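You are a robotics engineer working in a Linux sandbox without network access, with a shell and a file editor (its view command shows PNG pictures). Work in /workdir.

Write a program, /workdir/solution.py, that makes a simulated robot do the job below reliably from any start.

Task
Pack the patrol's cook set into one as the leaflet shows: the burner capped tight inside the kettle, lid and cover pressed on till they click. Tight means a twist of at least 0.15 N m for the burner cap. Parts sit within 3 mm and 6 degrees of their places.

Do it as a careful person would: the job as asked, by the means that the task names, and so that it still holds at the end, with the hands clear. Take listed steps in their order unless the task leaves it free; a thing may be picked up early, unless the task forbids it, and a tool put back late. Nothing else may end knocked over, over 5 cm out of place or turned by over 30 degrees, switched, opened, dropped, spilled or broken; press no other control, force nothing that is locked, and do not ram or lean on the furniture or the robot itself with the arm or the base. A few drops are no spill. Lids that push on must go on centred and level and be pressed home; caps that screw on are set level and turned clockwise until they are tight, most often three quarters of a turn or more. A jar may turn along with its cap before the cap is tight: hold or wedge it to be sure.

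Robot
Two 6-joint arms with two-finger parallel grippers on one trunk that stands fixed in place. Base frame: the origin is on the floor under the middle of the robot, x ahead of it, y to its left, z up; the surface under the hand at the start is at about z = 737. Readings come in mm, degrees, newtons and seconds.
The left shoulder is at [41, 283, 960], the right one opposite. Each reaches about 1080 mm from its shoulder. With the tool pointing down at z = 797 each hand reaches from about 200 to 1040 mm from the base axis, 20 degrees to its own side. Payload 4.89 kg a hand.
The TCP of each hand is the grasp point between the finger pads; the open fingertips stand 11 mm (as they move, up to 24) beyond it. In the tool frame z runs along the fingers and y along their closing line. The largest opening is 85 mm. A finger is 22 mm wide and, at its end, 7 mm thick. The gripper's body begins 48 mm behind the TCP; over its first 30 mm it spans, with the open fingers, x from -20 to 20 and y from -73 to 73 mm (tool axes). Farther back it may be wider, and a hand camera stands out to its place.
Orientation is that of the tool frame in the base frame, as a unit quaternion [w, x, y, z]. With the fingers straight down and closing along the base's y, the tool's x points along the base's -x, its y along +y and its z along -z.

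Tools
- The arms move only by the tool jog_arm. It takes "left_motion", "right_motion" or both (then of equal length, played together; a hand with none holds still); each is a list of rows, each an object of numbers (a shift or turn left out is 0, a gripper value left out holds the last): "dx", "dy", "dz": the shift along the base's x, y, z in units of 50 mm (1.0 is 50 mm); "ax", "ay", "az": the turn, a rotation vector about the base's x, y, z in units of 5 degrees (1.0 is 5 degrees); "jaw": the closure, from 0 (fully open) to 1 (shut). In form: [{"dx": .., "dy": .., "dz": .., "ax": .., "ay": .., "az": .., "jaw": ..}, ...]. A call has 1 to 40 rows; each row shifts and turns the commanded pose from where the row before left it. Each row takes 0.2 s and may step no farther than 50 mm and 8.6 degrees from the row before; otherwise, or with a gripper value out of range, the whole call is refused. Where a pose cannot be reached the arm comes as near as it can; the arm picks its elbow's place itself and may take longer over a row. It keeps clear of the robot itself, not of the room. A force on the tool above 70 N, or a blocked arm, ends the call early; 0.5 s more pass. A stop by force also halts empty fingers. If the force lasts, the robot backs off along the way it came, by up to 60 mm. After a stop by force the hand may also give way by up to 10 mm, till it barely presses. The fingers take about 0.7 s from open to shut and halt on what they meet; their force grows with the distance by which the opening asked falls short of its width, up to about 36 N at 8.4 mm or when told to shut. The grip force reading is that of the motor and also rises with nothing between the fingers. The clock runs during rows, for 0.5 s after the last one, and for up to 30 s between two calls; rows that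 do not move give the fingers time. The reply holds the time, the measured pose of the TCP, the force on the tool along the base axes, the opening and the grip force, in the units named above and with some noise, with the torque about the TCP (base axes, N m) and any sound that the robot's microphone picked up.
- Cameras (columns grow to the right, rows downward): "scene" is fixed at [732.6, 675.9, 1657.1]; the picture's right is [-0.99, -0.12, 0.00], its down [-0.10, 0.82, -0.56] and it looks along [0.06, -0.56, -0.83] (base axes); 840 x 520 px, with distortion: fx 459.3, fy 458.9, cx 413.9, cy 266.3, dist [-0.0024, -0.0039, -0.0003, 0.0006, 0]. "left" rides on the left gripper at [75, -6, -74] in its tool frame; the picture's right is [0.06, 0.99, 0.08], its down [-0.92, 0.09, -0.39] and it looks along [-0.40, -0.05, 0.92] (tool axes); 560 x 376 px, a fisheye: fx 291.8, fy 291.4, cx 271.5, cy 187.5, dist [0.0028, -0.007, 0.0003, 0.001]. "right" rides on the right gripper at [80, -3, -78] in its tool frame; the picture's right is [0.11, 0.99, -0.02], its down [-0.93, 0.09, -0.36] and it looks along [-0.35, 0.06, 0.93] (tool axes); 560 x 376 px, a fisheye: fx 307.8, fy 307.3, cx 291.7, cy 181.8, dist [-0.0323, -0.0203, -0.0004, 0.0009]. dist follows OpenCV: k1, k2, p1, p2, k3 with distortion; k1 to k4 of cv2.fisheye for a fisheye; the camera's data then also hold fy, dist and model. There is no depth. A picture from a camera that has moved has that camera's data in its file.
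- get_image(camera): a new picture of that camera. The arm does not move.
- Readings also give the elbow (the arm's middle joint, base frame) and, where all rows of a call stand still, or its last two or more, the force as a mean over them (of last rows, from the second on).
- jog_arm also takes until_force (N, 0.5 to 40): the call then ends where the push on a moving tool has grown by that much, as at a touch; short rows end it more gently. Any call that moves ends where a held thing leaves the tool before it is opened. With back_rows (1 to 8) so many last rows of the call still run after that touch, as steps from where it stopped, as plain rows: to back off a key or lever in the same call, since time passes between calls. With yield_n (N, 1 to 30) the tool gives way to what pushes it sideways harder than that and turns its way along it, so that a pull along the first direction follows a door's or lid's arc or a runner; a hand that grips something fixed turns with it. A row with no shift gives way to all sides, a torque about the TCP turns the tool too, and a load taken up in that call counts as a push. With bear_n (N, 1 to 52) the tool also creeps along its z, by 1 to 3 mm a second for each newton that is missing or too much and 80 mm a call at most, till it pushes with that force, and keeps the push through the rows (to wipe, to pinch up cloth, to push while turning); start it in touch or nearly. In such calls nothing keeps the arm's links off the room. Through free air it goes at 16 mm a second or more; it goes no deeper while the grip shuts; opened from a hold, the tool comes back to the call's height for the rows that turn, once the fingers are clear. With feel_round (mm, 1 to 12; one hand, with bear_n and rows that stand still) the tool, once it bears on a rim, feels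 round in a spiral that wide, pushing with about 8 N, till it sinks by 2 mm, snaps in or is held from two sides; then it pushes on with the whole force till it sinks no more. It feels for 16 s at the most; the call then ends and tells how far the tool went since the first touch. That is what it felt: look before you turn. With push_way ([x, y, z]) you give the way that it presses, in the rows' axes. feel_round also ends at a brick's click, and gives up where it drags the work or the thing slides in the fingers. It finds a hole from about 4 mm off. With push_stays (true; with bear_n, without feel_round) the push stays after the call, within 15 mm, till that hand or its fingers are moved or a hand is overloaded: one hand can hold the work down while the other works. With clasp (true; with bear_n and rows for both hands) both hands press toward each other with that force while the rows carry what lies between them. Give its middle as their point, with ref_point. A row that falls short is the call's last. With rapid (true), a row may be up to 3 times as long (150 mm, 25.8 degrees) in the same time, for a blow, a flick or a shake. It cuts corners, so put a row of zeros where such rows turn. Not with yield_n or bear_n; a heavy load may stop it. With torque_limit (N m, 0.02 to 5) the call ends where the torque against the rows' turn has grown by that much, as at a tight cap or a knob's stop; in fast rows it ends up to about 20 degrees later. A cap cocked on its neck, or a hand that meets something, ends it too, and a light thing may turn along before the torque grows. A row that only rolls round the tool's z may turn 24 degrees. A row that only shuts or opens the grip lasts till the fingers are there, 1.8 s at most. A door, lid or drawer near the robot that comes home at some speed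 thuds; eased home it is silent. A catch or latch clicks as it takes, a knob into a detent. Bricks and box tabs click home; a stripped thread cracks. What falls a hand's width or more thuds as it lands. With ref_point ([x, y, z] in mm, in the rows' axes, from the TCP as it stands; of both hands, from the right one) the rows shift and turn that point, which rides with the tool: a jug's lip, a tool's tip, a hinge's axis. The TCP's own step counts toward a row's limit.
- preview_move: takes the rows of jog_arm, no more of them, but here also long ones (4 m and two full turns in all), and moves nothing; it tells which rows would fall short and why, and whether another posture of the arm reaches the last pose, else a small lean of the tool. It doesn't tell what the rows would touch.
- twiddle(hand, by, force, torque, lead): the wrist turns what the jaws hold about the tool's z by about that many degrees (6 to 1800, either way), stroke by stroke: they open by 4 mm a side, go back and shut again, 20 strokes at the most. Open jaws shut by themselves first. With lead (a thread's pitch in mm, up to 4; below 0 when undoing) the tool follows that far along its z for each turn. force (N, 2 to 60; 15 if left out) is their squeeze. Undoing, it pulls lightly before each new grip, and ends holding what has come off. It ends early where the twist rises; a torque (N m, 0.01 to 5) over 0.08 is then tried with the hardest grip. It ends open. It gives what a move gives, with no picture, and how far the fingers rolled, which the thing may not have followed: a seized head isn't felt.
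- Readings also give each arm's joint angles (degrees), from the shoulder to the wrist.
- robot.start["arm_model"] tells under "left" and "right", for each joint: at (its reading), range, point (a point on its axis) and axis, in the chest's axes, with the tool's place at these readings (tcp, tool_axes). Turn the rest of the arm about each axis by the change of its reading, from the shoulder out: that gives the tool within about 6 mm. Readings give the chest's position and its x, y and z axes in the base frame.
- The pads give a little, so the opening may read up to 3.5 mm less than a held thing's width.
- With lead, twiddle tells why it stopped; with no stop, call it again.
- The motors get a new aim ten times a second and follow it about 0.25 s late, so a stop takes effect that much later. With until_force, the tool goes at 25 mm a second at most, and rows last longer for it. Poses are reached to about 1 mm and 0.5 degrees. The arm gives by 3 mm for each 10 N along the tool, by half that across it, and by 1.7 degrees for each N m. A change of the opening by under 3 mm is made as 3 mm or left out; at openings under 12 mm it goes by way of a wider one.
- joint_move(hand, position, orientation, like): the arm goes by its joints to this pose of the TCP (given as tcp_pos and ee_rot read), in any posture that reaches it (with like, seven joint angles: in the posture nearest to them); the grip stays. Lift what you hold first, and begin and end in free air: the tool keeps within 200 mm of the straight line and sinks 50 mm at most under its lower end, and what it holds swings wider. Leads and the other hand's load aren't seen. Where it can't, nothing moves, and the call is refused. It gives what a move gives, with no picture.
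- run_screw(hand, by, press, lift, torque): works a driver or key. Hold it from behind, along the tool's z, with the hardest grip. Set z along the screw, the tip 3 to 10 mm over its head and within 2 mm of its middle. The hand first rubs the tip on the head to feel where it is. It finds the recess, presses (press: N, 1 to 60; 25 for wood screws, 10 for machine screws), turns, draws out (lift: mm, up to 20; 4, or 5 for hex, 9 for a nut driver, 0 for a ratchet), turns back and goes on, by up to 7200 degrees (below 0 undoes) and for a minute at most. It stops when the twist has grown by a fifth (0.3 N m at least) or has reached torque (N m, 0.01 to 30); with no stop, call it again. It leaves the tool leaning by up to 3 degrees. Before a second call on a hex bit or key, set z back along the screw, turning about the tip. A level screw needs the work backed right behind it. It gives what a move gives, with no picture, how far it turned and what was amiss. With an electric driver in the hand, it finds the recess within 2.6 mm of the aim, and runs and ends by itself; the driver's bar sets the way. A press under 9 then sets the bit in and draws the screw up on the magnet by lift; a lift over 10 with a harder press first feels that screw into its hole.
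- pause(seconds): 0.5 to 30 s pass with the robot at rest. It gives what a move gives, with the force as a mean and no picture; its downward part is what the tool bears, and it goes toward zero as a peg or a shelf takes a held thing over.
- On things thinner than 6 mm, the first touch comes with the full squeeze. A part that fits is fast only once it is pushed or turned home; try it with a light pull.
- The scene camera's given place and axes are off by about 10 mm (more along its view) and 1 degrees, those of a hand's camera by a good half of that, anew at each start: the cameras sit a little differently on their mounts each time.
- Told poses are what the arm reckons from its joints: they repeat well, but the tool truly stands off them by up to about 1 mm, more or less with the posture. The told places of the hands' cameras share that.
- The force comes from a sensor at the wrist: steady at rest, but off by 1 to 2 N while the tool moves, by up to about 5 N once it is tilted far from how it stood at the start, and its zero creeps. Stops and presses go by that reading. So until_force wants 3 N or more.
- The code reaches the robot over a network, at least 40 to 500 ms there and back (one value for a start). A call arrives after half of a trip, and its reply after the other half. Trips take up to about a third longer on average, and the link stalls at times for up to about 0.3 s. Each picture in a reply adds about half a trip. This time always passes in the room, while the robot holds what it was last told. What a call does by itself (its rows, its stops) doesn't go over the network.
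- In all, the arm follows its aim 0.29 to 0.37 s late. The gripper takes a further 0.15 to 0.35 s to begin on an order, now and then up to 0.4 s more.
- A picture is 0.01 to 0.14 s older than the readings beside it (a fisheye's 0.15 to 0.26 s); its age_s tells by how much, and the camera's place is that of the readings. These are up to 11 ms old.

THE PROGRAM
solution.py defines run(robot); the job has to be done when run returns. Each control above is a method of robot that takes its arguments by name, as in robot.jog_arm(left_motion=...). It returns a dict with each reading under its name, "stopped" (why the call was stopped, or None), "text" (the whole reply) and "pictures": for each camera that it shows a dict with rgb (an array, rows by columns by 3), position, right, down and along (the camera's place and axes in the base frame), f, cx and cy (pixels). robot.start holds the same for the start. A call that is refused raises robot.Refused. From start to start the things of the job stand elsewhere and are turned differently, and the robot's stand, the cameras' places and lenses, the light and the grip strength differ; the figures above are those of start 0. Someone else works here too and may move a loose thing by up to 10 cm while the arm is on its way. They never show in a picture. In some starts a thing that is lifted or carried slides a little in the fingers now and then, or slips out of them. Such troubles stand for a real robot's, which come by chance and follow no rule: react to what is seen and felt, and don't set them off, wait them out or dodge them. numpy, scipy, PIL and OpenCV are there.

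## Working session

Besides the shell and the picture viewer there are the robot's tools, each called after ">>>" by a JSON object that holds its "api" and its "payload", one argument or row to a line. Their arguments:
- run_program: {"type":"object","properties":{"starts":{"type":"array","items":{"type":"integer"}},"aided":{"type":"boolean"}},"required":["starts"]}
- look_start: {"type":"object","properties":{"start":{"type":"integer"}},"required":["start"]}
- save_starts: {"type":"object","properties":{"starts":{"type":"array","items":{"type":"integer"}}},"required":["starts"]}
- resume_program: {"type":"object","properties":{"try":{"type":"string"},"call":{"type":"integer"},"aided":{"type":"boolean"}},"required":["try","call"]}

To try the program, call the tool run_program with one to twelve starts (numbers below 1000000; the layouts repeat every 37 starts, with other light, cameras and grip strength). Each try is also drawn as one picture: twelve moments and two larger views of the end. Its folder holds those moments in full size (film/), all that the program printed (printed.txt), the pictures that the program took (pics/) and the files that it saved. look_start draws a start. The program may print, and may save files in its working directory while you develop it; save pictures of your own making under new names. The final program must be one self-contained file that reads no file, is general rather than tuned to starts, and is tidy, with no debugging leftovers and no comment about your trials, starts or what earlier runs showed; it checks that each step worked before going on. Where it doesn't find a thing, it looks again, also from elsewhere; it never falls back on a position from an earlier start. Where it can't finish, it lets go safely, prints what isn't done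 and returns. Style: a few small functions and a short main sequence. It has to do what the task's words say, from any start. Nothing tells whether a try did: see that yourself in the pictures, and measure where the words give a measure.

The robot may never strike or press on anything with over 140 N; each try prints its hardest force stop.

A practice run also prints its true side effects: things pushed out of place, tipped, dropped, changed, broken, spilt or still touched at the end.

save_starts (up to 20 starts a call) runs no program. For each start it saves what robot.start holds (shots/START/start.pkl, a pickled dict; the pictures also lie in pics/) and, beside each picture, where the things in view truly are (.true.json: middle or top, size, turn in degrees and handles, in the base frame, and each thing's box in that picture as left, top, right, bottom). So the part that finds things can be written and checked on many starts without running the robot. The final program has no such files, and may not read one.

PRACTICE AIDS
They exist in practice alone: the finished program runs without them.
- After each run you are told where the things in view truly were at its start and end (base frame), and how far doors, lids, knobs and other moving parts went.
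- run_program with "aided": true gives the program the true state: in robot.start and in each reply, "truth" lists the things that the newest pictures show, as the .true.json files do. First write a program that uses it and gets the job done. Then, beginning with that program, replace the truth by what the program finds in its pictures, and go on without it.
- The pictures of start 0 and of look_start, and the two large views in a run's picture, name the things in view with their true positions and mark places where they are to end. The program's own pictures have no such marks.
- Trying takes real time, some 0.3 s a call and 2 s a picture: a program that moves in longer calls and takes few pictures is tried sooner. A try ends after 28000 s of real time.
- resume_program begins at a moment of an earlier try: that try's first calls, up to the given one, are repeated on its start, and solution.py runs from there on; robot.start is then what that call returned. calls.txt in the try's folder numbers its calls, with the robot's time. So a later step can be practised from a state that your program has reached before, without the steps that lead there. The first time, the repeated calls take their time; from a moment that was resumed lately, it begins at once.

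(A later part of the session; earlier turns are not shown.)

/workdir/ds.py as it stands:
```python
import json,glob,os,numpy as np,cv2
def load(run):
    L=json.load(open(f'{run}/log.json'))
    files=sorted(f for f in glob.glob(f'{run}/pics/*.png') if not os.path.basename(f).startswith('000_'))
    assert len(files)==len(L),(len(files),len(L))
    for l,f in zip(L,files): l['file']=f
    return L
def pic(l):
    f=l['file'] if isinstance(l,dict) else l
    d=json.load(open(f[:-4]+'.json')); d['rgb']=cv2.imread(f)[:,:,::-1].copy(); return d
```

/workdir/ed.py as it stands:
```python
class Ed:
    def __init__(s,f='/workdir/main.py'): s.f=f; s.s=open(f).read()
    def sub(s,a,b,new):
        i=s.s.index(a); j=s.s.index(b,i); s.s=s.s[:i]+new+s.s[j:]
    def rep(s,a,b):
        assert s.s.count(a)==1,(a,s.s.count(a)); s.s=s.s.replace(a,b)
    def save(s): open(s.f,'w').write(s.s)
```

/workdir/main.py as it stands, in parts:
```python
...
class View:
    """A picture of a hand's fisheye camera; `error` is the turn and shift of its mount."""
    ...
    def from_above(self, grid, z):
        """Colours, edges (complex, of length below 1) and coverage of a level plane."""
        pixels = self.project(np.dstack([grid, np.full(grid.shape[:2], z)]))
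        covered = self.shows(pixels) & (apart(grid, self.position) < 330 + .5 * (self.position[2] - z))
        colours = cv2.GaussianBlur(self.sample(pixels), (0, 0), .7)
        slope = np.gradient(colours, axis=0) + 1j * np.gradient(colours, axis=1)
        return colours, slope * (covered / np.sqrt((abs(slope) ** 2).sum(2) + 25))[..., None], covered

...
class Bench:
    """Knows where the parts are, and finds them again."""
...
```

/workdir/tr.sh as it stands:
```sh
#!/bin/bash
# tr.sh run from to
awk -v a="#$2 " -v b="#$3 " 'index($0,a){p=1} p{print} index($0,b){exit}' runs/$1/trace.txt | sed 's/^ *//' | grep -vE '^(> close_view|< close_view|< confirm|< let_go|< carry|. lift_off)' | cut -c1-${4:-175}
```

>>> {"api": "run_program", "payload": {
  "starts": [137,141,142,143,144,145,146,147],
  "aided": true
}}

```text
start 137: the program ran to its end; ended at 1091 s after 491 calls; force stops 0; side effects: none; picture: runs/027_start137/film.png
truly, at the start (base frame, mm): cooker stand middle [901.0, -235.0, 762.0], turned -81.0 degrees; large billy middle [740.0, -51.0, 764.0], turned -101.0 degrees; medium billy middle [868.0, -473.0, 766.0], turned -87.0 degrees; small billy middle [1001.0, -42.0, 767.0], turned 67.0 degrees; camp kettle middle [717.0, -435.0, 767.0], turned 31.0 degrees; spirit burner middle [764.0, -322.0, 750.0], turned 170.0 degrees; flame ring middle [761.0, 176.0, 746.0], turned 1.0 degrees; simmer ring middle [856.0, 116.0, 744.0], turned 109.0 degrees; burner cap middle [745.0, -244.0, 747.0], turned 174.0 degrees; camp kettle lid middle [949.0, 222.0, 749.0], turned 140.0 degrees; cooker cover middle [678.0, -682.0, 775.0], turned -95.0 degrees
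truly, at the end (base frame, mm): cooker stand middle [756.0, -7.0, 762.0], turned -62.0 degrees; large billy middle [756.0, -6.0, 767.0], turned -99.0 degrees; medium billy middle [757.0, -7.0, 773.0], turned -54.0 degrees; small billy middle [757.0, -6.0, 779.0], turned 73.0 degrees; camp kettle middle [757.0, -6.0, 783.0], turned 61.0 degrees; camp kettle lid middle [757.0, -6.0, 818.0], turned 122.0 degrees; cooker cover middle [756.0, -7.0, 817.0], turned -39.0 degrees
END calls 491 pictures 115 time 1091 cpu 41

start 141: the program ran to its end; ended at 1336 s after 580 calls; force stops 0; side effects: none; picture: runs/027_start141/film.png
truly, at the start (base frame, mm): cooker stand middle [805.0, -103.0, 761.0], turned -99.0 degrees; large billy middle [895.0, 76.0, 763.0], turned 159.0 degrees; medium billy middle [761.0, -289.0, 765.0], turned 2.0 degrees; small billy middle [583.0, -304.0, 767.0], turned -103.0 degrees; camp kettle middle [690.0, -492.0, 767.0], turned 82.0 degrees; spirit burner middle [771.0, 397.0, 750.0], turned 56.0 degrees; flame ring middle [923.0, 209.0, 746.0], turned -129.0 degrees; simmer ring middle [643.0, -126.0, 744.0], turned -119.0 degrees; burner cap middle [694.0, 15.0, 747.0], turned 174.0 degrees; camp kettle lid middle [904.0, 315.0, 748.0], turned -8.0 degrees; cooker cover middle [697.0, 143.0, 775.0], turned -109.0 degrees
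truly, at the end (base frame, mm): cooker stand middle [670.0, -124.0, 761.0], turned -100.0 degrees; large billy middle [669.0, -124.0, 767.0], turned 141.0 degrees; cooker cover middle [670.0, -124.0, 817.0], turned -131.0 degrees
482s #194 kettle: stopped in row 5 (right hand): the held thing left the tool; the commanded pose is now the measured one; trying again
1253s #546 cover: it came to rest 4 mm off its height; trying again
END calls 580 pictures 125 time 1336 cpu 45

start 142: the program ran to its end; ended at 1140 s after 485 calls; force stops 0; side effects: none; picture: runs/027_start142/film.png
truly, at the start (base frame, mm): cooker stand middle [802.0, 46.0, 767.0], turned -94.0 degrees; large billy middle [676.0, -391.0, 769.0], turned -78.0 degrees; medium billy middle [822.0, -156.0, 771.0], turned 156.0 degrees; small billy middle [610.0, -154.0, 773.0], turned -170.0 degrees; camp kettle middle [590.0, 247.0, 773.0], turned 20.0 degrees; spirit burner middle [557.0, 397.0, 756.0], turned -69.0 degrees; flame ring middle [668.0, 576.0, 752.0], turned -101.0 degrees; simmer ring middle [539.0, 32.0, 751.0], turned -19.0 degrees; burner cap middle [683.0, 15.0, 754.0], turned 35.0 degrees; camp kettle lid middle [810.0, 393.0, 755.0], turned 93.0 degrees; cooker cover middle [755.0, 252.0, 780.0], turned -71.0 degrees
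truly, at the end (base frame, mm): cooker stand middle [802.0, 18.0, 767.0], turned -97.0 degrees; large billy middle [802.0, 17.0, 773.0], turned -47.0 degrees; cooker cover middle [802.0, 18.0, 821.0], turned -88.0 degrees
/workdir/runs/027_start142/main_used.py:204: RuntimeWarning: invalid value encountered in divide
  tint = round_circle(covered * (colours @ part.tint) / (colours.mean(2) + 20), .82 * radius)
END calls 485 pictures 112 time 1140 cpu 37

start 143: the program ran to its end; ended at 932 s after 462 calls; force stops 0; side effects: none; picture: runs/027_start143/film.png
truly, at the start (base frame, mm): cooker stand middle [822.0, 63.0, 758.0], turned -177.0 degrees; large billy middle [806.0, -417.0, 760.0], turned -95.0 degrees; medium billy middle [786.0, -191.0, 761.0], turned -172.0 degrees; small billy middle [591.0, -170.0, 763.0], turned -67.0 degrees; camp kettle middle [588.0, 177.0, 763.0], turned 72.0 degrees; spirit burner middle [555.0, -2.0, 746.0], turned 78.0 degrees; flame ring middle [633.0, -2.0, 742.0], turned -19.0 degrees; simmer ring middle [617.0, 482.0, 740.0], turned 51.0 degrees; burner cap middle [608.0, 304.0, 743.0], turned 21.0 degrees; camp kettle lid middle [743.0, 444.0, 744.0], turned -104.0 degrees; cooker cover middle [776.0, 273.0, 771.0], turned -84.0 degrees
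truly, at the end (base frame, mm): cooker stand middle [772.0, 5.0, 758.0], turned 177.0 degrees; large billy middle [772.0, 4.0, 763.0], turned -62.0 degrees; cooker cover middle [772.0, 5.0, 814.0], turned -104.0 degrees
469s #224 kettle: the fingers met something; trying again
END calls 462 pictures 109 time 932 cpu 36

start 144: the program ran to its end; ended at 1346 s after 579 calls; force stops 0; side effects: none; picture: runs/027_start144/film.png
truly, at the start (base frame, mm): cooker stand middle [824.0, -61.0, 772.0], turned -115.0 degrees; large billy middle [624.0, -481.0, 774.0], turned -106.0 degrees; medium billy middle [714.0, 143.0, 776.0], turned -27.0 degrees; small billy middle [670.0, -279.0, 778.0], turned 10.0 degrees; camp kettle middle [862.0, -327.0, 778.0], turned 30.0 degrees; spirit burner middle [634.0, -34.0, 761.0], turned 133.0 degrees; flame ring middle [657.0, -101.0, 757.0], turned -140.0 degrees; simmer ring middle [695.0, 370.0, 755.0], turned 167.0 degrees; burner cap middle [729.0, 283.0, 758.0], turned -15.0 degrees; camp kettle lid middle [841.0, 361.0, 760.0], turned -33.0 degrees; cooker cover middle [883.0, 119.0, 785.0], turned -83.0 degrees
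truly, at the end (base frame, mm): cooker stand middle [774.0, -40.0, 772.0], turned -111.0 degrees; large billy middle [774.0, -41.0, 778.0], turned -73.0 degrees; cooker cover middle [774.0, -40.0, 825.0], turned -95.0 degrees
201s #68 stand: stopped in row 12 (right hand): the held thing left the tool; the commanded pose is now the measured one; trying again
309s #120 large billy: the large billy was not where it had been; trying again
519s #204 small billy: stopped in row 7 (right hand): the held thing left the tool; the commanded pose is now the measured one; trying again
582s #236 small billy: the small billy was not where it had been; trying again
END calls 579 pictures 148 time 1346 cpu 80

start 145: the program ran to its end; ended at 1121 s after 506 calls; force stops 0; side effects: none; picture: runs/027_start145/film.png
truly, at the start (base frame, mm): cooker stand middle [816.0, 153.0, 764.0], turned -87.0 degrees; large billy middle [952.0, -80.0, 766.0], turned -66.0 degrees; medium billy middle [809.0, -263.0, 768.0], turned 82.0 degrees; small billy middle [720.0, -87.0, 770.0], turned -67.0 degrees; camp kettle middle [627.0, 316.0, 770.0], turned 84.0 degrees; spirit burner middle [524.0, 523.0, 753.0], turned -66.0 degrees; flame ring middle [959.0, 252.0, 750.0], turned -76.0 degrees; simmer ring middle [544.0, 433.0, 748.0], turned -161.0 degrees; burner cap middle [636.0, 96.0, 751.0], turned -110.0 degrees; camp kettle lid middle [647.0, 606.0, 752.0], turned 180.0 degrees; cooker cover middle [810.0, 435.0, 777.0], turned -75.0 degrees
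truly, at the end (base frame, mm): cooker stand middle [772.0, 70.0, 764.0], turned -95.0 degrees; large billy middle [772.0, 70.0, 770.0], turned -54.0 degrees; cooker cover middle [772.0, 70.0, 818.0], turned -103.0 degrees
346s #145 small billy: it has moved; trying again
408s #177 small billy: the small billy was not where it had been; trying again
END calls 506 pictures 133 time 1121 cpu 58

start 146: the program ran to its end; ended at 892 s after 429 calls; force stops 0; side effects: none; picture: runs/027_start146/film.png
truly, at the start (base frame, mm): cooker stand middle [867.0, 30.0, 759.0], turned -91.0 degrees; large billy middle [770.0, -137.0, 761.0], turned -76.0 degrees; medium billy middle [946.0, -127.0, 762.0], turned -45.0 degrees; small billy middle [891.0, -361.0, 764.0], turned -79.0 degrees; camp kettle middle [881.0, 274.0, 764.0], turned 58.0 degrees; spirit burner middle [763.0, 494.0, 747.0], turned 137.0 degrees; flame ring middle [706.0, 36.0, 744.0], turned -118.0 degrees; simmer ring middle [723.0, -29.0, 742.0], turned 51.0 degrees; burner cap middle [624.0, 374.0, 745.0], turned 141.0 degrees; camp kettle lid middle [890.0, 419.0, 746.0], turned -132.0 degrees; cooker cover middle [698.0, 244.0, 772.0], turned -75.0 degrees
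truly, at the end (base frame, mm): cooker stand middle [698.0, 159.0, 759.0], turned -65.0 degrees; large billy middle [699.0, 159.0, 764.0], turned -55.0 degrees; cooker cover middle [698.0, 159.0, 813.0], turned -82.0 degrees
END calls 429 pictures 111 time 892 cpu 37

start 147: the program ran to its end; ended at 960 s after 451 calls; force stops 0; side effects: none; picture: runs/027_start147/film.png
truly, at the start (base frame, mm): cooker stand middle [875.0, -165.0, 769.0], turned 152.0 degrees; large billy middle [663.0, -351.0, 771.0], turned -97.0 degrees; medium billy middle [825.0, -540.0, 773.0], turned -24.0 degrees; small billy middle [831.0, -368.0, 775.0], turned 46.0 degrees; camp kettle middle [722.0, 20.0, 775.0], turned -97.0 degrees; spirit burner middle [744.0, 203.0, 758.0], turned 87.0 degrees; flame ring middle [836.0, 26.0, 754.0], turned -19.0 degrees; simmer ring middle [865.0, 123.0, 752.0], turned -167.0 degrees; burner cap middle [662.0, -161.0, 755.0], turned -174.0 degrees; camp kettle lid middle [826.0, 297.0, 756.0], turned -118.0 degrees; cooker cover middle [997.0, 76.0, 782.0], turned -106.0 degrees
truly, at the end (base frame, mm): cooker stand middle [705.0, -155.0, 769.0], turned 155.0 degrees; large billy middle [706.0, -154.0, 774.0], turned -80.0 degrees; cooker cover middle [705.0, -155.0, 822.0], turned -126.0 degrees
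END calls 451 pictures 113 time 960 cpu 37
```

```bash
cd /workdir && python3 summ.py 027 | grep -vE "STACK|^[a-z]+ (in|out) |heard" | cut -c1-220; grep -n "nan" runs/027_start142/trace.txt | head
```

```text
== runs/027_start137 nudges ['small', 'lid'] reloc ['large', 'stand', 'small', 'lid']
    TRUE  large[0,0] medium[0,0] small[1,1] kettle[0,1] burner[1,0] flame[0,0] cap[1,0] simmer[0,0] lid[0,1]
    taps [] screw ['1.07', '-0.53', '-2.23', '-3.13'] [('0.07', None), ('0.07', None), ('0.07', '20'), ('0.26', '8')]
== runs/027_start141 nudges ['small', 'lid'] reloc ['simmer', 'stand']
    TRUE  large[0,0] medium[0,1] small[-1,0] kettle[0,0] burner[0,0] flame[-1,0] cap[0,0] simmer[-1,1] lid[0,0]
    taps [('cover', 15)] screw ['1.28', '-0.62', '-2.42', '-2.72'] [('0.07', None), ('0.07', None), ('0.07', '14'), ('0.26', '3')]
     kettle: stopped in row 5 (right hand): the held thing left the tool; the commanded pose is now the measured one; trying agai
     cover: it came to rest 4 mm off its height; trying again
== runs/027_start142 nudges ['kettle', 'lid'] reloc ['stand']
    TRUE  large[0,0] medium[0,-2] small[-1,-1] kettle[1,0] burner[0,-1] flame[-1,-1] cap[0,-1] simmer[1,-1] lid[1,0]
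    taps [('stand', 2), ('large', 2)] screw ['-0.05', '-1.55', '-3.25'] [('0.07', None), ('0.07', '38'), ('0.26', '4')]
== runs/027_start143 nudges ['large', 'medium', 'medium', 'kettle', 'lid'] reloc ['stand']
    TRUE  large[0,0] medium[0,0] small[1,0] kettle[0,0] burner[0,1] flame[-1,1] cap[0,1] simmer[0,1] lid[0,0]
    taps [('stand', 2), ('small', 2)] screw ['0.41', '-1.39', '-2.89'] [('0.07', None), ('0.07', '38'), ('0.26', '6')]
     kettle: the fingers met something; trying again
== runs/027_start144 nudges ['large', 'kettle', 'kettle', 'kettle', 'lid'] reloc ['stand']
    TRUE  large[0,0] medium[-1,-1] small[0,0] kettle[0,1] burner[0,-1] flame[-1,0] cap[0,-1] simmer[0,0] lid[0,1]
    taps [('stand', 2)] screw ['0.78', '-1.02', '-2.52'] [('0.07', None), ('0.07', '40'), ('0.26', '6')]
     stand: stopped in row 12 (right hand): the held thing left the tool; the commanded pose is now the measured one; trying agai
     large billy: the large billy was not where it had been; trying again
     small billy: stopped in row 7 (right hand): the held thing left the tool; the commanded pose is now the measured one; trying
     small billy: the small billy was not where it had been; trying again
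== runs/027_start145 nudges ['medium', 'small', 'lid'] reloc ['stand', 'flame']
    TRUE  large[0,0] medium[1,0] small[0,0] kettle[0,1] burner[0,0] flame[0,-1] cap[0,0] simmer[-1,1] lid[0,1]
    taps [('stand', 2), ('kettle', 2)] screw ['1.01', '-0.69', '-2.49', '-3.09', '-2.49', '-2.69'] [('0.07', None), ('0.07', None), ('0.07', '15'), ('0.26', None), ('0.07', '2'), ('0.21', '3')]
     small billy: it has moved; trying again
     small billy: the small billy was not where it had been; trying again
== runs/027_start146 nudges ['medium'] reloc ['cover', 'stand']
    TRUE  large[1,-1] medium[0,-1] small[0,-1] kettle[1,0] burner[0,-1] flame[0,-1] cap[0,-1] simmer[1,-1] lid[1,0]
    taps [('stand', 2)] screw ['0.98', '-0.42', '-2.22'] [('0.07', None), ('0.07', '38'), ('0.26', '9')]
== runs/027_start147 nudges [] reloc ['cap', 'stand', 'cover']
    TRUE  large[1,1] medium[0,1] small[0,1] kettle[-1,0] burner[-1,0] flame[-1,0] cap[-1,0] simmer[-1,0] lid[-1,0]
    taps [('small', 2)] screw ['0.79', '-1.11', '-2.71', '-2.71'] [('0.07', None), ('0.07', None), ('0.07', '4'), ('0.26', '7')]
397:      < locate [[795.72, 14.13],nan] ERR [-6.3, -2.9] tilt 0 z [744.0, 791.0]
```

```bash
cd /workdir && cat > /tmp/t.py <<'E'
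import numpy as np, main as m, warnings
from ds import load,pic
L=load('runs/027_start142')
for i,l in enumerate(L[:12]):
    v=m.View(pic(l),np.zeros(6))
    for z in (745,760,790,815):
        c,e,cov=v.from_above(m.Bench.GRID,z)
        print(i,z,c.min(),c.mean(2).min(),np.isfinite(c).all(), c.mean(2)[cov].min())
E
PYTHONPATH=. python3 /tmp/t.py | sort -k4 -g | head -5
```

```text
Traceback (most recent call last):
  File "/tmp/t.py", line 1, in <module>
    import numpy as np, main as m, warnings
  File "/workdir/main.py", line 11, in <module>
    import cv2
ModuleNotFoundError: No module named 'cv2'
```

```bash
cd /workdir && sed -n 388,412p runs/027_start142/trace.txt | sed 's/^ *//' | cut -c1-200
```

```text
> choose_grasp([left,right], <kettle [589.8, 246.8, 744.1]>, 7.73, 0)
< choose_grasp Grasp(left,<kettle [589.8, 246.8, 744.1]>,7.73,0,-1,0) 
> confirm(left, <stand [802.8, 16.5, 744.1]>)
> close_view(left, <stand [802.8, 16.5, 744.1]>)
#148 392.6s R 20 [-357.5, -607.2, 132.4, -5.4, -9.5, 58.4]   -> [480.0, -639.0, 1044.7] F [-0.1, 0.1, 0.0] Tz -0.02 gap 85.3  
#149 398.8s L 22 [351.7, -575.4, -144.2, -7.8, 13.1, 60.6] [85.0]  -> [831.5, 63.3, 899.7] F [-0.1, 1.2, 0.4] Tz 0.01 gap 85.3  
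#150 picture 48 left
< close_view  
> locate(<stand [802.8, 16.5, 744.1]>, 8)
< locate [[795.72, 14.13],nan] ERR [-6.3, -2.9] tilt 0 z [744.0, 791.0]
< confirm  
> confirm(left, <kettle [589.8, 246.8, 744.1]>)
> close_view(left, <kettle [589.8, 246.8, 744.1]>)
#151 403.1s L 13 [-188.1, 177.2, -48.0, -0.5, 1.1, -64.8] [85.0]  -> [643.6, 241.2, 852.4] F [0.1, -1.1, -0.8] Tz -0.08 gap 85.3  
#152 picture 49 left
< close_view  
> locate(<kettle [589.8, 246.8, 744.1]>, 8)
< locate [[590.51, 246.78],0.77] ERR [0.5, -0.2] tilt 0 z [744.0, 802.0]
< confirm  
> transfer(Grasp(left,<kettle [590.5, 246.8, 744.1]>,7.73,0,-1,0), [795.72, 14.13, 758.99], 0)
> grip(Grasp(left,<kettle [590.5, 246.8, 744.1]>,7.73,0,-1,0))
#153 407.0s L 7 [-56.3, -37.7, -19.9, -1.4, -17.2, -0.1] [15.9]  -> [586.8, 203.8, 832.1] F [0.9, -0.2, 0.0] Tz 0.02 gap 16.4  
#154 408.6s L 3 [0.2, -0.1, 0.0, -0.1, 0.0, -0.0]   -> [586.7, 203.8, 832.2] F [0.8, -0.3, 0.0] Tz 0.02 gap 16.4  
#155 410.2s L 3 [0.3, -0.1, -0.0, -0.1, 0.0, -0.0]   -> [587.6, 203.2, 832.3] F [0.7, -0.2, -0.2] Tz 0.02 gap 16.4  
#156 411.8s L 3 [-0.2, 0.2, -0.1, -0.1, 0.0, -0.0]   -> [587.6, 203.2, 832.3] F [0.6, -0.2, -0.1] Tz 0.02 gap 16.4  
```

```bash
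cd /workdir && python3 - <<'E'
from ed import Ed
e=Ed(); e.rep("/ (colours.mean(2) + 20)","/ (abs(colours).mean(2) + 20)"); e.save()
E
./tr.sh 027_start141 440 580 190 | grep -vE "^#[0-9]+ [0-9.]+s [LR] 3 \[-?0\.[0-9], -?0\.[0-9], -?0\.[0-9]" | cut -c1-165
```

```text
#440 1050.6s L 7 [2.2, -1.4, 18.0, 0.0, 0.0, 0.0]   -> [666.7, -123.6, 852.6] F [0.4, 0.4, 1.1] Tz 0.0 gap 0.0  
#441 1052.6s L 5 [0.0, 0.0, 8.0, 0.0, 0.0, 0.0]   -> [666.7, -123.8, 860.8] F [0.0, 0.9, -1.0] Tz 0.0 gap 0.0  
< drag  
> confirm(left, <stand [669.3, -122.7, 737.0]>, <small billy [670.4, -122.1, 748.6]>)
#442 1056.5s L 14 [52.2, 28.9, 38.0, 0.7, 16.5, 59.8] [85.0]  -> [719.0, -94.9, 899.4] F [0.0, 0.3, -0.1] Tz 0.01 gap 85.1  
#443 picture 110 left
> locate(<stand [669.3, -122.7, 737.0]>, 8)
< locate [[669.17, -122.57],0.66] ERR [0.2, 0.4] tilt 0 z [737.0, 785.0]
> locate(<small billy [670.2, -122.0, 748.6]>, 8)
< locate [[668.73, -122.75],0.72] ERR [0.7, 0.2] tilt 0 z [749.0, 809.0]
< persist  
< centre  STACK large[-0.0, -0.7] medium[-0.4, 0.5] small[-0.4, -0.2] kettle[-3.3, -0.2] burner[-2.3, -1.4] flame[-2.8, -1.3] cap[-4.6, 1.5] simmer[-3.7, 0.8] lid[-4
TRUE  large[0.0, 0.0] medium[0.0, 1.0] small[-1.0, 0.0] kettle[-3.0, -2.0] burner[-4.0, -2.0] flame[-4.0, -2.0] cap[-4.0, -2.0] simmer[-4.0, -1.0] lid[-3.0, -2.0]
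> centre(lid)
> persist(<lid [664.6, -124.9, 807.3]>)
> confirm(left, <stand [669.2, -122.6, 737.0]>, <lid [664.6, -124.9, 807.3]>)
#444 1059.0s L 5 [-0.2, 0.1, -0.2, -0.1, 0.1, 0.1] [85.0]  -> [718.9, -95.0, 899.4] F [-0.1, 0.2, 0.1] Tz 0.0 gap 85.1  
#445 picture 111 left
> locate(<stand [669.2, -122.6, 737.0]>, 8)
< locate [[669.16, -122.57],0.67] ERR [0.2, 0.4] tilt 0 z [737.0, 785.0]
> locate(<lid [664.6, -124.9, 807.3]>, 8)
< locate [[666.33, -124.35],0.81] ERR [0.3, 0.7] tilt 0 z [807.0, 829.0]
> choose_grasp([left,right], <lid [666.3, -124.3, 807.3]>, 11.01, 0)
< choose_grasp Grasp(left,<lid [666.3, -124.3, 807.3]>,11.01,0,-1,0) 
> nudge(Grasp(left,<lid [666.3, -124.3, 807.3]>,11.01,0,-1,0), [2.83, 1.78])
> grip(Grasp(left,<lid [666.3, -124.3, 807.3]>,11.01,0,-1,0))
#446 1064.1s L 14 [-52.5, -29.5, -39.4, -0.7, -16.4, -60.1] [25.1]  -> [666.0, -123.8, 859.3] F [0.8, -0.1, -0.3] Tz 0.03 gap 24.9  
#450 1071.6s L 8 [-0.0, 0.1, -17.9, -0.0, -0.1, -0.0]  {'until_force': 3.5} -> [666.5, -124.8, 842.8] F [0.2, 0.4, 0.1] Tz 0.03 gap 24.9  
#455 1080.5s L 4 [0, 0, 0, 0, 0, 0] [0.0]  -> [666.4, -124.5, 842.4] F [0.5, 0.8, 0.2] Tz 0.0 gap 20.7  
< grip  
#456 1082.2s L 3 [2.8, 1.9, 0.4, 0.1, 0.1, 0.2]   -> [669.5, -122.7, 842.6] F [-0.3, 0.6, 0.0] Tz 0.01 gap 20.7  
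> let_go(left, 14.01)
#457 1084.2s L 4 [0, 0, 0, 0, 0, 0] [25.2]  -> [669.5, -122.8, 842.6] F [0.1, 0.1, -0.1] Tz 0.01 gap 25.3  
#458 1086.5s L 6 [0.0, 0.0, 14.0, 0.0, 0.0, 0.0]   -> [669.3, -122.8, 856.3] F [0.3, 0.0, -0.5] Tz -0.02 gap 25.3  
< nudge  
> confirm(left, <stand [669.2, -122.6, 737.0]>, <lid [669.2, -122.6, 807.3]>)
#459 1090.5s L 14 [49.4, 28.0, 42.5, 0.7, 16.7, 60.2] [85.0]  -> [718.1, -94.6, 899.3] F [0.1, 0.6, -0.2] Tz 0.01 gap 85.1  
#460 picture 112 left
> locate(<stand [669.2, -122.6, 737.0]>, 8)
< locate [[669.43, -122.59],0.67] ERR [0.4, 0.4] tilt 0 z [737.0, 785.0]
> locate(<lid [669.4, -122.6, 807.3]>, 8)
< locate [[669.72, -122.66],0.81] ERR [0.7, 0.3] tilt 0 z [807.0, 829.0]
< persist  
< centre  STACK large[-0.0, -0.7] medium[-0.4, 0.5] small[-0.4, -0.2] kettle[-3.3, -0.2] burner[-2.3, -1.4] flame[-2.8, -1.3] cap[-4.6, 1.5] simmer[-3.7, 0.8] lid[0.
TRUE  large[0.0, 0.0] medium[0.0, 1.0] small[-1.0, 0.0] kettle[0.0, 0.0] burner[0.0, 0.0] flame[-1.0, 0.0] cap[0.0, 0.0] simmer[-1.0, 1.0] lid[0.0, 0.0]
> pack(cover)
> persist(<cover [697.7, 143.6, 737.0]>)
> sits_home(<cover [697.7, 143.6, 737.0]>)
< sits_home False 
> choose_grasp([left,right], <cover [697.7, 143.6, 737.0]>, 19.02, 0)
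< choose_grasp Grasp(left,<cover [697.7, 143.6, 737.0]>,19.02,0,-1,0) 
> confirm(left, <stand [669.4, -122.6, 737.0]>)
#461 1093.1s L 5 [0.6, -0.1, -0.2, -0.0, 0.1, -0.1] [85.0]  -> [718.9, -94.4, 899.4] F [0.2, 1.3, -0.4] Tz 0.03 gap 85.1  
#462 picture 113 left
> locate(<stand [669.4, -122.6, 737.0]>, 8)
< locate [[669.39, -122.53],0.68] ERR [0.4, 0.5] tilt 0 z [737.0, 785.0]
> confirm(left, <cover [697.7, 143.6, 737.0]>)
#463 1096.6s L 10 [34.8, 227.5, 35.9, 0.0, -0.1, -40.2] [85.0]  -> [753.6, 132.5, 935.2] F [-0.3, 0.0, -0.3] Tz -0.02 gap 85.1  
#464 picture 114 left
> locate(<cover [697.7, 143.6, 737.0]>, 8)
< locate [[697.46, 143.44],0.63] ERR [0.5, 0.4] tilt 0 z [737.0, 812.0]
> transfer(Grasp(left,<cover [697.5, 143.4, 737.0]>,19.02,0,-1,0), [669.39, -122.53, 780.59], 0)
> grip(Grasp(left,<cover [697.5, 143.4, 737.0]>,19.02,0,-1,0))
#465 1100.2s L 7 [-56.2, 10.7, -93.6, -3.8, -16.9, 0.1] [43.5]  -> [697.4, 143.7, 841.3] F [1.0, 0.6, 0.0] Tz 0.0 gap 44.1  
#466 picture 115 left
> locate(<cover [697.5, 143.4, 737.0]>, 12)
< locate [[697.94, 143.63],0.57] ERR [0.9, 0.6] tilt 0 z [737.0, 812.0]
#467 1104.0s L 11 [0.0, -0.1, -25.9, 0.1, -0.0, 0.1]  {'until_force': 3.5} -> [697.4, 143.9, 815.1] F [0.4, 0.2, -0.2] Tz 0.0 gap 44.1  
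#470 1109.6s L 4 [0, 0, 0, 0, 0, 0] [0.0]  -> [697.7, 143.3, 816.2] F [0.2, 0.3, 3.0] Tz 0.01 gap 30.4  
< grip  
> seen_slide(Grasp(left,<cover [697.5, 143.4, 737.0]>,19.02,0,-1,0))
#471 picture 116 left
< seen_slide [-0.16, -0.35, 0.29, 0.26, -0.04] true [698.0, 143.0, 775.0] tilt 0 z [737.0, 812.0]
> carry(Grasp(left,<cover [697.5, 143.4, 737.0]>,19.02,0,-1,0), [669.39, -122.53, 780.59])
#472 1115.4s L 21 [-28.0, -265.8, 107.5, 0.1, -0.0, -20.1]   -> [669.4, -122.7, 923.2] F [0.7, 0.7, -1.4] Tz -0.01 gap 30.4  
> lower(Grasp(left,<cover [697.5, 143.4, 737.0]>,19.02,0,-1,0), [669.39, -122.53, 780.59], [-0.16, -0.35, 0.29, 0.26, -0.04], 0)
> seen_slide(Grasp(left,<cover [697.5, 143.4, 737.0]>,19.02,0,-1,0))
#473 picture 117 left
< seen_slide [-0.24, -0.33, 0.27, 0.25, -0.03] true [670.0, -123.0, 882.0] tilt 0 z [844.0, 920.0]
#474 1122.4s L 32 [-0.0, 0.1, -69.0, -0.2, 0.1, 0.1]  {'until_force': 3.5} -> [670.0, -122.6, 862.0] F [0.9, 0.0, 1.3] Tz 0.02 gap 30.4 STOP stopped in row 29 (left 
#475 1124.0s L 3 [0.0, 0.0, 5.0, 0.0, 0.0, 0.0]   -> [669.9, -122.3, 866.4] F [0.8, 0.1, -1.7] Tz 0.0 gap 30.4  
#477 1127.8s L 10 [0.1, -0.1, -12.8, 0.2, -0.0, 0.1]  {'until_force': 3.5} -> [670.1, -122.3, 861.4] F [0.5, 0.1, 1.0] Tz 0.03 gap 30.4 STOP stopped in row 7 (left h
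#478 1129.4s L 3 [0.0, 0.0, 5.0, 0.0, 0.0, 0.0]   -> [670.2, -122.3, 866.6] F [0.3, 0.6, -1.1] Tz 0.01 gap 30.4  
#481 1134.9s L 10 [-0.0, 0.0, -12.7, -0.1, -0.0, -0.1]  {'until_force': 3.5} -> [670.2, -121.5, 861.5] F [0.8, 0.3, 0.7] Tz 0.01 gap 30.4 STOP stopped in row 7 (left
#482 1136.5s L 3 [0.0, 0.0, 5.0, 0.0, 0.0, 0.0]   -> [670.2, -121.5, 866.4] F [0.4, 0.6, -1.8] Tz 0.0 gap 30.4  
#483 1138.2s L 3 [-1.4, 0.0, 0.0, -0.1, -0.0, -0.3]   -> [669.2, -121.0, 867.0] F [0.8, 0.4, -1.0] Tz 0.0 gap 30.4  
#487 1144.9s L 10 [-0.1, 0.2, -12.3, -0.1, -0.0, -0.1]  {'until_force': 3.5} -> [669.0, -121.7, 863.4] F [0.9, 0.4, -2.1] Tz 0.01 gap 30.4 STOP stopped in row 5 (lef
#488 1146.6s L 3 [0.0, 0.0, 5.0, 0.0, 0.0, 0.0]   -> [668.9, -121.7, 868.5] F [0.7, 0.3, -1.2] Tz 0.02 gap 30.4  
#494 1157.1s L 10 [-0.1, 0.1, -14.6, 0.1, 0.0, 0.1]  {'until_force': 3.5} -> [667.9, -122.8, 861.8] F [0.8, -0.2, 0.9] Tz 0.0 gap 30.4 STOP stopped in row 7 (left ha
#495 1158.7s L 3 [0.0, 0.0, 5.0, 0.0, 0.0, 0.0]   -> [667.9, -122.5, 866.3] F [0.8, 0.3, -1.9] Tz 0.0 gap 30.4  
#501 1169.2s L 10 [0.0, 0.4, -12.8, -0.1, -0.1, 0.1]  {'until_force': 3.5} -> [668.5, -123.2, 861.6] F [0.9, 0.9, 0.7] Tz 0.03 gap 30.4 STOP stopped in row 7 (left h
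#502 1170.9s L 3 [0.0, 0.0, 5.0, 0.0, 0.0, 0.0]   -> [668.5, -123.2, 866.3] F [0.8, 0.9, -2.0] Tz 0.0 gap 30.4  
#503 1172.6s L 3 [1.5, -0.4, 0.0, -0.0, -0.1, -0.2]   -> [670.5, -124.1, 866.3] F [0.9, 0.8, -1.4] Tz 0.0 gap 30.4  
#506 1178.0s L 10 [-0.2, -0.1, -12.3, -0.0, -0.1, -0.1]  {'until_force': 3.5} -> [669.2, -123.5, 861.5] F [0.3, -0.1, 0.5] Tz 0.01 gap 30.4 STOP stopped in row 7 (le
#507 1179.6s L 3 [0.0, 0.0, 5.0, 0.0, 0.0, 0.0]   -> [669.2, -123.5, 866.5] F [0.9, 0.5, -2.1] Tz -0.01 gap 30.4  
#508 1181.3s L 3 [2.3, 2.2, 0.0, 0.2, 0.4, -0.1]   -> [671.9, -121.6, 866.6] F [0.2, -0.9, -1.5] Tz -0.02 gap 30.4  
#510 1184.7s L 10 [0.1, -0.1, -12.3, 0.0, 0.0, -0.1]  {'until_force': 3.5} -> [671.6, -121.4, 864.3] F [0.3, 0.7, -0.8] Tz 0.0 gap 30.4 STOP stopped in row 5 (left h
#511 1186.4s L 3 [0.0, 0.0, 5.0, 0.0, 0.0, 0.0]   -> [671.6, -121.8, 869.2] F [0.3, 0.3, -1.6] Tz 0.0 gap 30.4  
#512 1188.0s L 3 [-1.6, 1.4, 0.0, -0.1, 0.1, -0.1]   -> [670.3, -120.1, 869.4] F [0.4, -0.4, -1.6] Tz 0.0 gap 30.4  
#513 1190.2s L 11 [-0.1, -0.1, -15.2, -0.1, 0.0, -0.1]  {'until_force': 3.5} -> [670.6, -120.3, 861.6] F [1.7, 0.0, 0.1] Tz 0.0 gap 30.4 STOP stopped in row 7 (left 
#514 1191.9s L 3 [0.0, 0.0, 5.0, 0.0, 0.0, 0.0]   -> [670.4, -120.3, 866.5] F [1.5, -0.1, -2.2] Tz 0.0 gap 30.4  
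#515 1193.5s L 3 [-2.3, -0.1, 0.0, 0.2, -0.0, 0.2]   -> [668.4, -119.8, 867.0] F [1.6, -0.2, -1.8] Tz -0.02 gap 30.4  
#520 1202.1s L 10 [-0.2, -0.2, -12.5, -0.1, 0.0, -0.1]  {'until_force': 3.5} -> [668.0, -120.5, 863.4] F [1.5, 0.1, -1.9] Tz 0.01 gap 30.4 STOP stopped in row 5 (lef
#521 1203.8s L 3 [0.0, 0.0, 5.0, 0.0, 0.0, 0.0]   -> [668.0, -120.6, 868.8] F [-0.1, 0.6, -1.8] Tz -0.01 gap 30.4  
#522 1205.5s L 3 [-0.9, -1.4, 0.0, 0.0, 0.2, 0.1]   -> [667.3, -121.7, 868.2] F [-0.1, 0.3, -2.3] Tz 0.01 gap 30.4  
#523 1207.3s L 10 [-0.1, -0.1, -14.3, 0.1, -0.1, 0.1]  {'until_force': 3.5} -> [667.5, -121.7, 863.6] F [1.1, -0.3, -1.5] Tz 0.02 gap 30.4 STOP stopped in row 5 (lef
#524 1209.1s L 3 [0.0, 0.0, 5.0, 0.0, 0.0, 0.0]   -> [666.7, -121.9, 868.7] F [0.7, 0.0, -1.6] Tz -0.01 gap 30.4  
#525 1210.8s L 3 [0.2, -1.9, 0.0, -0.1, -0.1, 0.1]   -> [667.2, -123.9, 868.4] F [0.8, 0.1, -1.8] Tz -0.01 gap 30.4  
#526 1212.7s L 10 [0.1, 0.1, -14.4, -0.0, -0.1, 0.1]  {'until_force': 3.5} -> [667.4, -123.7, 863.8] F [0.2, -0.2, -1.1] Tz 0.02 gap 30.4 STOP stopped in row 5 (left
#527 1214.3s L 3 [0.0, 0.0, 5.0, 0.0, 0.0, 0.0]   -> [666.7, -124.3, 868.1] F [0.8, 0.4, -1.4] Tz -0.01 gap 30.4  
#528 1215.9s L 3 [1.7, -0.8, 0.0, -0.3, 0.2, 0.0]   -> [668.9, -124.9, 868.9] F [0.8, 0.5, -1.3] Tz 0.0 gap 30.4  
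#529 1218.1s L 10 [-0.1, 0.0, -14.6, 0.2, 0.0, -0.1]  {'until_force': 3.5} -> [668.6, -124.4, 861.6] F [0.6, 0.9, 0.8] Tz 0.01 gap 30.4 STOP stopped in row 7 (left h
#530 1219.7s L 3 [0.0, 0.0, 5.0, 0.0, 0.0, 0.0]   -> [668.4, -124.6, 866.3] F [1.2, -0.4, -1.7] Tz 0.02 gap 30.4  
#531 1221.4s L 3 [2.1, -0.1, 0.0, 0.3, 0.1, -0.2]   -> [670.8, -125.1, 866.7] F [0.8, 0.3, -1.1] Tz 0.0 gap 30.4  
#535 1228.3s L 10 [0.0, -0.0, -12.4, -0.1, -0.1, -0.1]  {'until_force': 3.5} -> [670.3, -124.5, 862.2] F [-0.4, 0.3, 0.2] Tz 0.0 gap 30.4 STOP stopped in row 6 (left
#536 1230.0s L 3 [0.0, 0.0, 5.0, 0.0, 0.0, 0.0]   -> [670.4, -124.3, 867.5] F [0.9, 0.2, -1.4] Tz 0.0 gap 30.4  
#537 1231.6s L 3 [1.4, 1.3, 0.0, 0.2, 0.4, -0.2]   -> [672.1, -122.7, 866.9] F [0.5, 0.0, -1.2] Tz 0.01 gap 30.4  
#540 1236.7s L 10 [-0.1, 0.2, -13.2, -0.1, -0.1, 0.1]  {'until_force': 3.5} -> [672.1, -123.7, 863.2] F [0.7, 0.4, -0.9] Tz 0.0 gap 30.4 STOP stopped in row 5 (left 
#541 1238.4s L 3 [0.0, 0.0, 5.0, 0.0, 0.0, 0.0]   -> [671.5, -123.4, 868.1] F [0.8, 0.1, -1.7] Tz -0.01 gap 30.4  
<! lower Trouble it came to rest 4 mm off its height
#542 1240.2s L 4 [0, 0, 0, 0, 0, 0] [0.0]  -> [671.5, -123.4, 868.1] F [0.6, -0.1, -1.5] Tz -0.01 gap 30.4  
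> carry(Grasp(left,<cover [697.5, 143.4, 737.0]>,19.02,0,-1,0), [697.46, 143.44, 737.05], margin=35)
#543 1246.5s L 26 [25.7, 267.0, -17.6, -0.2, -0.2, 19.6]   -> [697.7, 143.6, 850.6] F [0.3, 0.6, -1.3] Tz 0.01 gap 30.4  
> lower(Grasp(left,<cover [697.5, 143.4, 737.0]>,19.02,0,-1,0), [697.46, 143.44, 737.05], [-0.16, -0.35, 0.29, 0.26, -0.04])
> seen_slide(Grasp(left,<cover [697.5, 143.4, 737.0]>,19.02,0,-1,0))
#544 picture 118 left
< seen_slide [-0.31, -0.17, 2.34, -0.21, 1.06] true [698.0, 143.0, 807.0] tilt 0 z [769.0, 845.0]
#546 1253.2s L 20 [0.0, 0.0, -38.0, 0.1, 0.0, 0.0]  {'until_force': 3.5} -> [696.8, 143.3, 818.3] F [0.7, 0.4, 0.9] Tz 0.01 gap 30.4 STOP stopped in row 19 (left han
< lower  
<! transfer Trouble it came to rest 4 mm off its height
PRINT cover: it came to rest 4 mm off its height; trying again
> let_go(left, 22)
#547 1255.5s L 4 [0, 0, 0, 0, 0, 0] [34.9]  -> [696.7, 143.6, 818.3] F [0.8, 0.2, 0.2] Tz 0.01 gap 35.1  
#548 1258.2s L 8 [0.0, 0.0, 22.0, 0.0, 0.0, 0.0]   -> [696.6, 143.6, 840.3] F [-0.1, 0.3, -0.5] Tz 0.01 gap 35.1  
> sits_home(<cover [697.5, 143.4, 737.0]>)
< sits_home False 
> choose_grasp([left,right], <cover [697.5, 143.4, 737.0]>, 19.02, 40)
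< choose_grasp Grasp(left,<cover [697.5, 143.4, 737.0]>,19.02,40,-1,0) 
> confirm(left, <stand [669.4, -122.5, 737.0]>)
#549 1261.7s L 12 [22.3, -238.1, 58.7, -2.0, 18.0, 40.2] [85.0]  -> [719.6, -94.6, 899.1] F [1.1, 0.1, 0.0] Tz -0.03 gap 85.1  
#550 picture 119 left
> locate(<stand [669.4, -122.5, 737.0]>, 8)
< locate [[670.96, -123.26],0.66] ERR [1.0, 0.7] tilt 0 z [737.0, 785.0]
> confirm(left, <cover [697.5, 143.4, 737.0]>)
#551 1265.3s L 10 [34.2, 227.4, 36.1, 0.1, -0.1, -40.2] [85.0]  -> [753.5, 132.7, 935.0] F [0.2, -0.5, -0.7] Tz -0.04 gap 85.1  
#552 picture 120 left
> locate(<cover [697.5, 143.4, 737.0]>, 8)
< locate [[697.11, 142.58],0.59] ERR [0.1, -0.4] tilt 0 z [737.0, 812.0]
> transfer(Grasp(left,<cover [697.1, 142.6, 737.0]>,19.02,40,-1,0), [670.96, -123.26, 780.59], 0)
> grip(Grasp(left,<cover [697.1, 142.6, 737.0]>,19.02,40,-1,0))
#553 1269.9s L 12 [-56.4, 9.9, -93.5, 2.3, -16.8, 39.8] [43.5]  -> [697.3, 142.3, 842.1] F [0.3, 0.7, -0.2] Tz 0.02 gap 43.1  
#554 picture 121 left
> locate(<cover [697.1, 142.6, 737.0]>, 12)
< locate [[697.07, 143.02],0.57] ERR [0.1, 0.0] tilt 0 z [737.0, 812.0]
#555 1273.8s L 11 [-0.1, 0.1, -26.3, -0.1, 0.1, 0.1]  {'until_force': 3.5} -> [697.1, 142.3, 815.8] F [1.0, 0.3, 0.0] Tz 0.02 gap 43.1  
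#556 1276.2s L 4 [0, 0, 0, 0, 0, 0] [0.0]  -> [697.7, 142.5, 816.1] F [0.4, 0.2, 0.6] Tz -0.02 gap 30.4  
< grip  
> seen_slide(Grasp(left,<cover [697.1, 142.6, 737.0]>,19.02,40,-1,0))
#557 picture 122 left
< seen_slide [0.02, 0.01, 0.56, 0.02, 0.08] true [697.0, 142.0, 775.0] tilt 0 z [737.0, 812.0]
> carry(Grasp(left,<cover [697.1, 142.6, 737.0]>,19.02,40,-1,0), [670.96, -123.26, 780.59])
#558 1282.0s L 21 [-26.1, -265.7, 107.2, -0.0, -0.1, -19.9]   -> [671.4, -123.8, 922.6] F [0.5, 0.4, -2.3] Tz 0.01 gap 30.4  
> lower(Grasp(left,<cover [697.1, 142.6, 737.0]>,19.02,40,-1,0), [670.96, -123.26, 780.59], [0.02, 0.01, 0.56, 0.02, 0.08], 0)
> seen_slide(Grasp(left,<cover [697.1, 142.6, 737.0]>,19.02,40,-1,0))
#559 picture 123 left
< seen_slide [0.23, -0.2, 0.29, -0.37, 0.16] true [671.0, -124.0, 881.0] tilt 0 z [844.0, 919.0]
#562 1292.5s L 32 [-0.2, -0.1, -68.8, -0.0, 0.1, -0.0]  {'until_force': 3.5} -> [670.9, -123.3, 859.4] F [1.1, -0.4, 0.6] Tz 0.02 gap 30.4 STOP stopped in row 30 (le
< lower  
> let_go(left, 22.02)
#563 1294.9s L 4 [0, 0, 0, 0, 0, 0] [34.9]  -> [670.8, -123.2, 859.4] F [1.2, 0.0, 0.1] Tz 0.02 gap 34.8  
#564 1297.5s L 8 [0.0, 0.0, 22.0, 0.0, 0.0, 0.0]   -> [670.8, -123.2, 881.5] F [0.6, 0.8, -0.7] Tz 0.0 gap 34.8  
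< transfer  
> press_home(<cover [671.0, -123.3, 780.6]>)
> lay_fingers_on(<cover [671.0, -123.3, 780.6]>)
> confirm(left, <cover [671.0, -123.3, 780.6]>)
#565 1301.0s L 12 [37.3, 43.3, 97.2, -7.8, 14.9, 39.9] [85.0]  -> [708.8, -80.3, 978.8] F [0.2, 0.9, -0.6] Tz 0.01 gap 85.1  
#566 picture 124 left
> locate(<cover [671.0, -123.3, 780.6]>, 8)
< locate [[670.23, -123.26],0.62] ERR [0.2, 0.7] tilt 0 z [781.0, 856.0]
#567 1306.7s L 17 [-38.2, -43.1, -85.9, 2.0, -15.6, -79.9] [0.0]  -> [670.7, -122.9, 892.5] F [1.1, 0.9, 0.3] Tz 0.02 gap 0.0  
#572 1316.5s L 16 [-0.1, 0.1, -23.1, -0.0, -0.1, -0.1]  {'until_force': 3.5} -> [670.4, -123.9, 879.0] F [0.2, -0.4, 0.9] Tz 0.01 gap 0.0 STOP stopped in row 12 (lef
< lay_fingers_on 0.24 
#573 1318.3s L 4 [-0.6, 0.4, -5.3, 0.0, 0.0, 0.0]   -> [670.1, -123.5, 878.8] F [0.4, -1.6, 9.4] Tz 0.01 gap 0.0  
#574 1320.0s L 3 [-0.4, 0.2, -3.2, 0.0, 0.0, 0.0]   -> [669.9, -123.4, 878.7] F [1.1, -1.1, 14.6] Tz 0.01 gap 0.0  
#575 1321.6s L 3 [-0.4, 0.2, -3.1, 0.0, 0.0, 0.0]   -> [670.2, -123.7, 877.6] F [1.5, -1.1, 18.4] Tz 0.0 gap 0.0  HEARD snap
#576 1323.6s L 5 [1.3, -0.8, 10.7, 0.0, 0.0, 0.0]   -> [670.2, -123.8, 877.7] F [-0.2, -0.2, 0.7] Tz 0.03 gap 0.0  
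#577 1325.7s L 5 [0.0, 0.0, 8.0, 0.0, 0.0, 0.0]   -> [670.3, -123.6, 886.1] F [0.6, 0.4, -0.5] Tz 0.0 gap 0.0  
< press_home  
> confirm(left, <cover [670.2, -123.3, 780.8]>)
#578 1330.1s L 17 [37.2, 43.7, 92.9, -2.1, 15.7, 80.3] [85.0]  -> [707.8, -79.3, 979.1] F [0.4, -0.1, -0.3] Tz -0.02 gap 85.1  
#579 picture 125 left
> locate(<cover [670.2, -123.3, 780.8]>, 8)
< locate [[670.58, -123.24],0.63] ERR [0.6, 0.8] tilt 0 z [779.0, 854.0]
< persist  
< pack  STACK large[-0.0, -0.7] medium[-0.4, 0.5] small[-0.4, -0.2] kettle[-3.3, -0.2] burner[-2.3, -1.4] flame[-2.8, -1.3] cap[-4.6, 1.5] simmer[-3.7, 0.8] lid[0.3,
TRUE  large[-1.0, 0.0] medium[-2.0, 1.0] small[-2.0, 0.0] kettle[-1.0, 0.0] burner[-2.0, 1.0] flame[-2.0, 0.0] cap[-2.0, 1.0] simmer[-2.0, 1.0] lid[-1.0, 0.0] cover[
#580 1335.8s L 21 [-227.6, 719.6, 58.1, 6.8, -15.3, -47.8]   -> [479.5, 639.6, 1036.9] F [0.7, -1.0, -0.4] Tz 0.0 gap 85.1  
```

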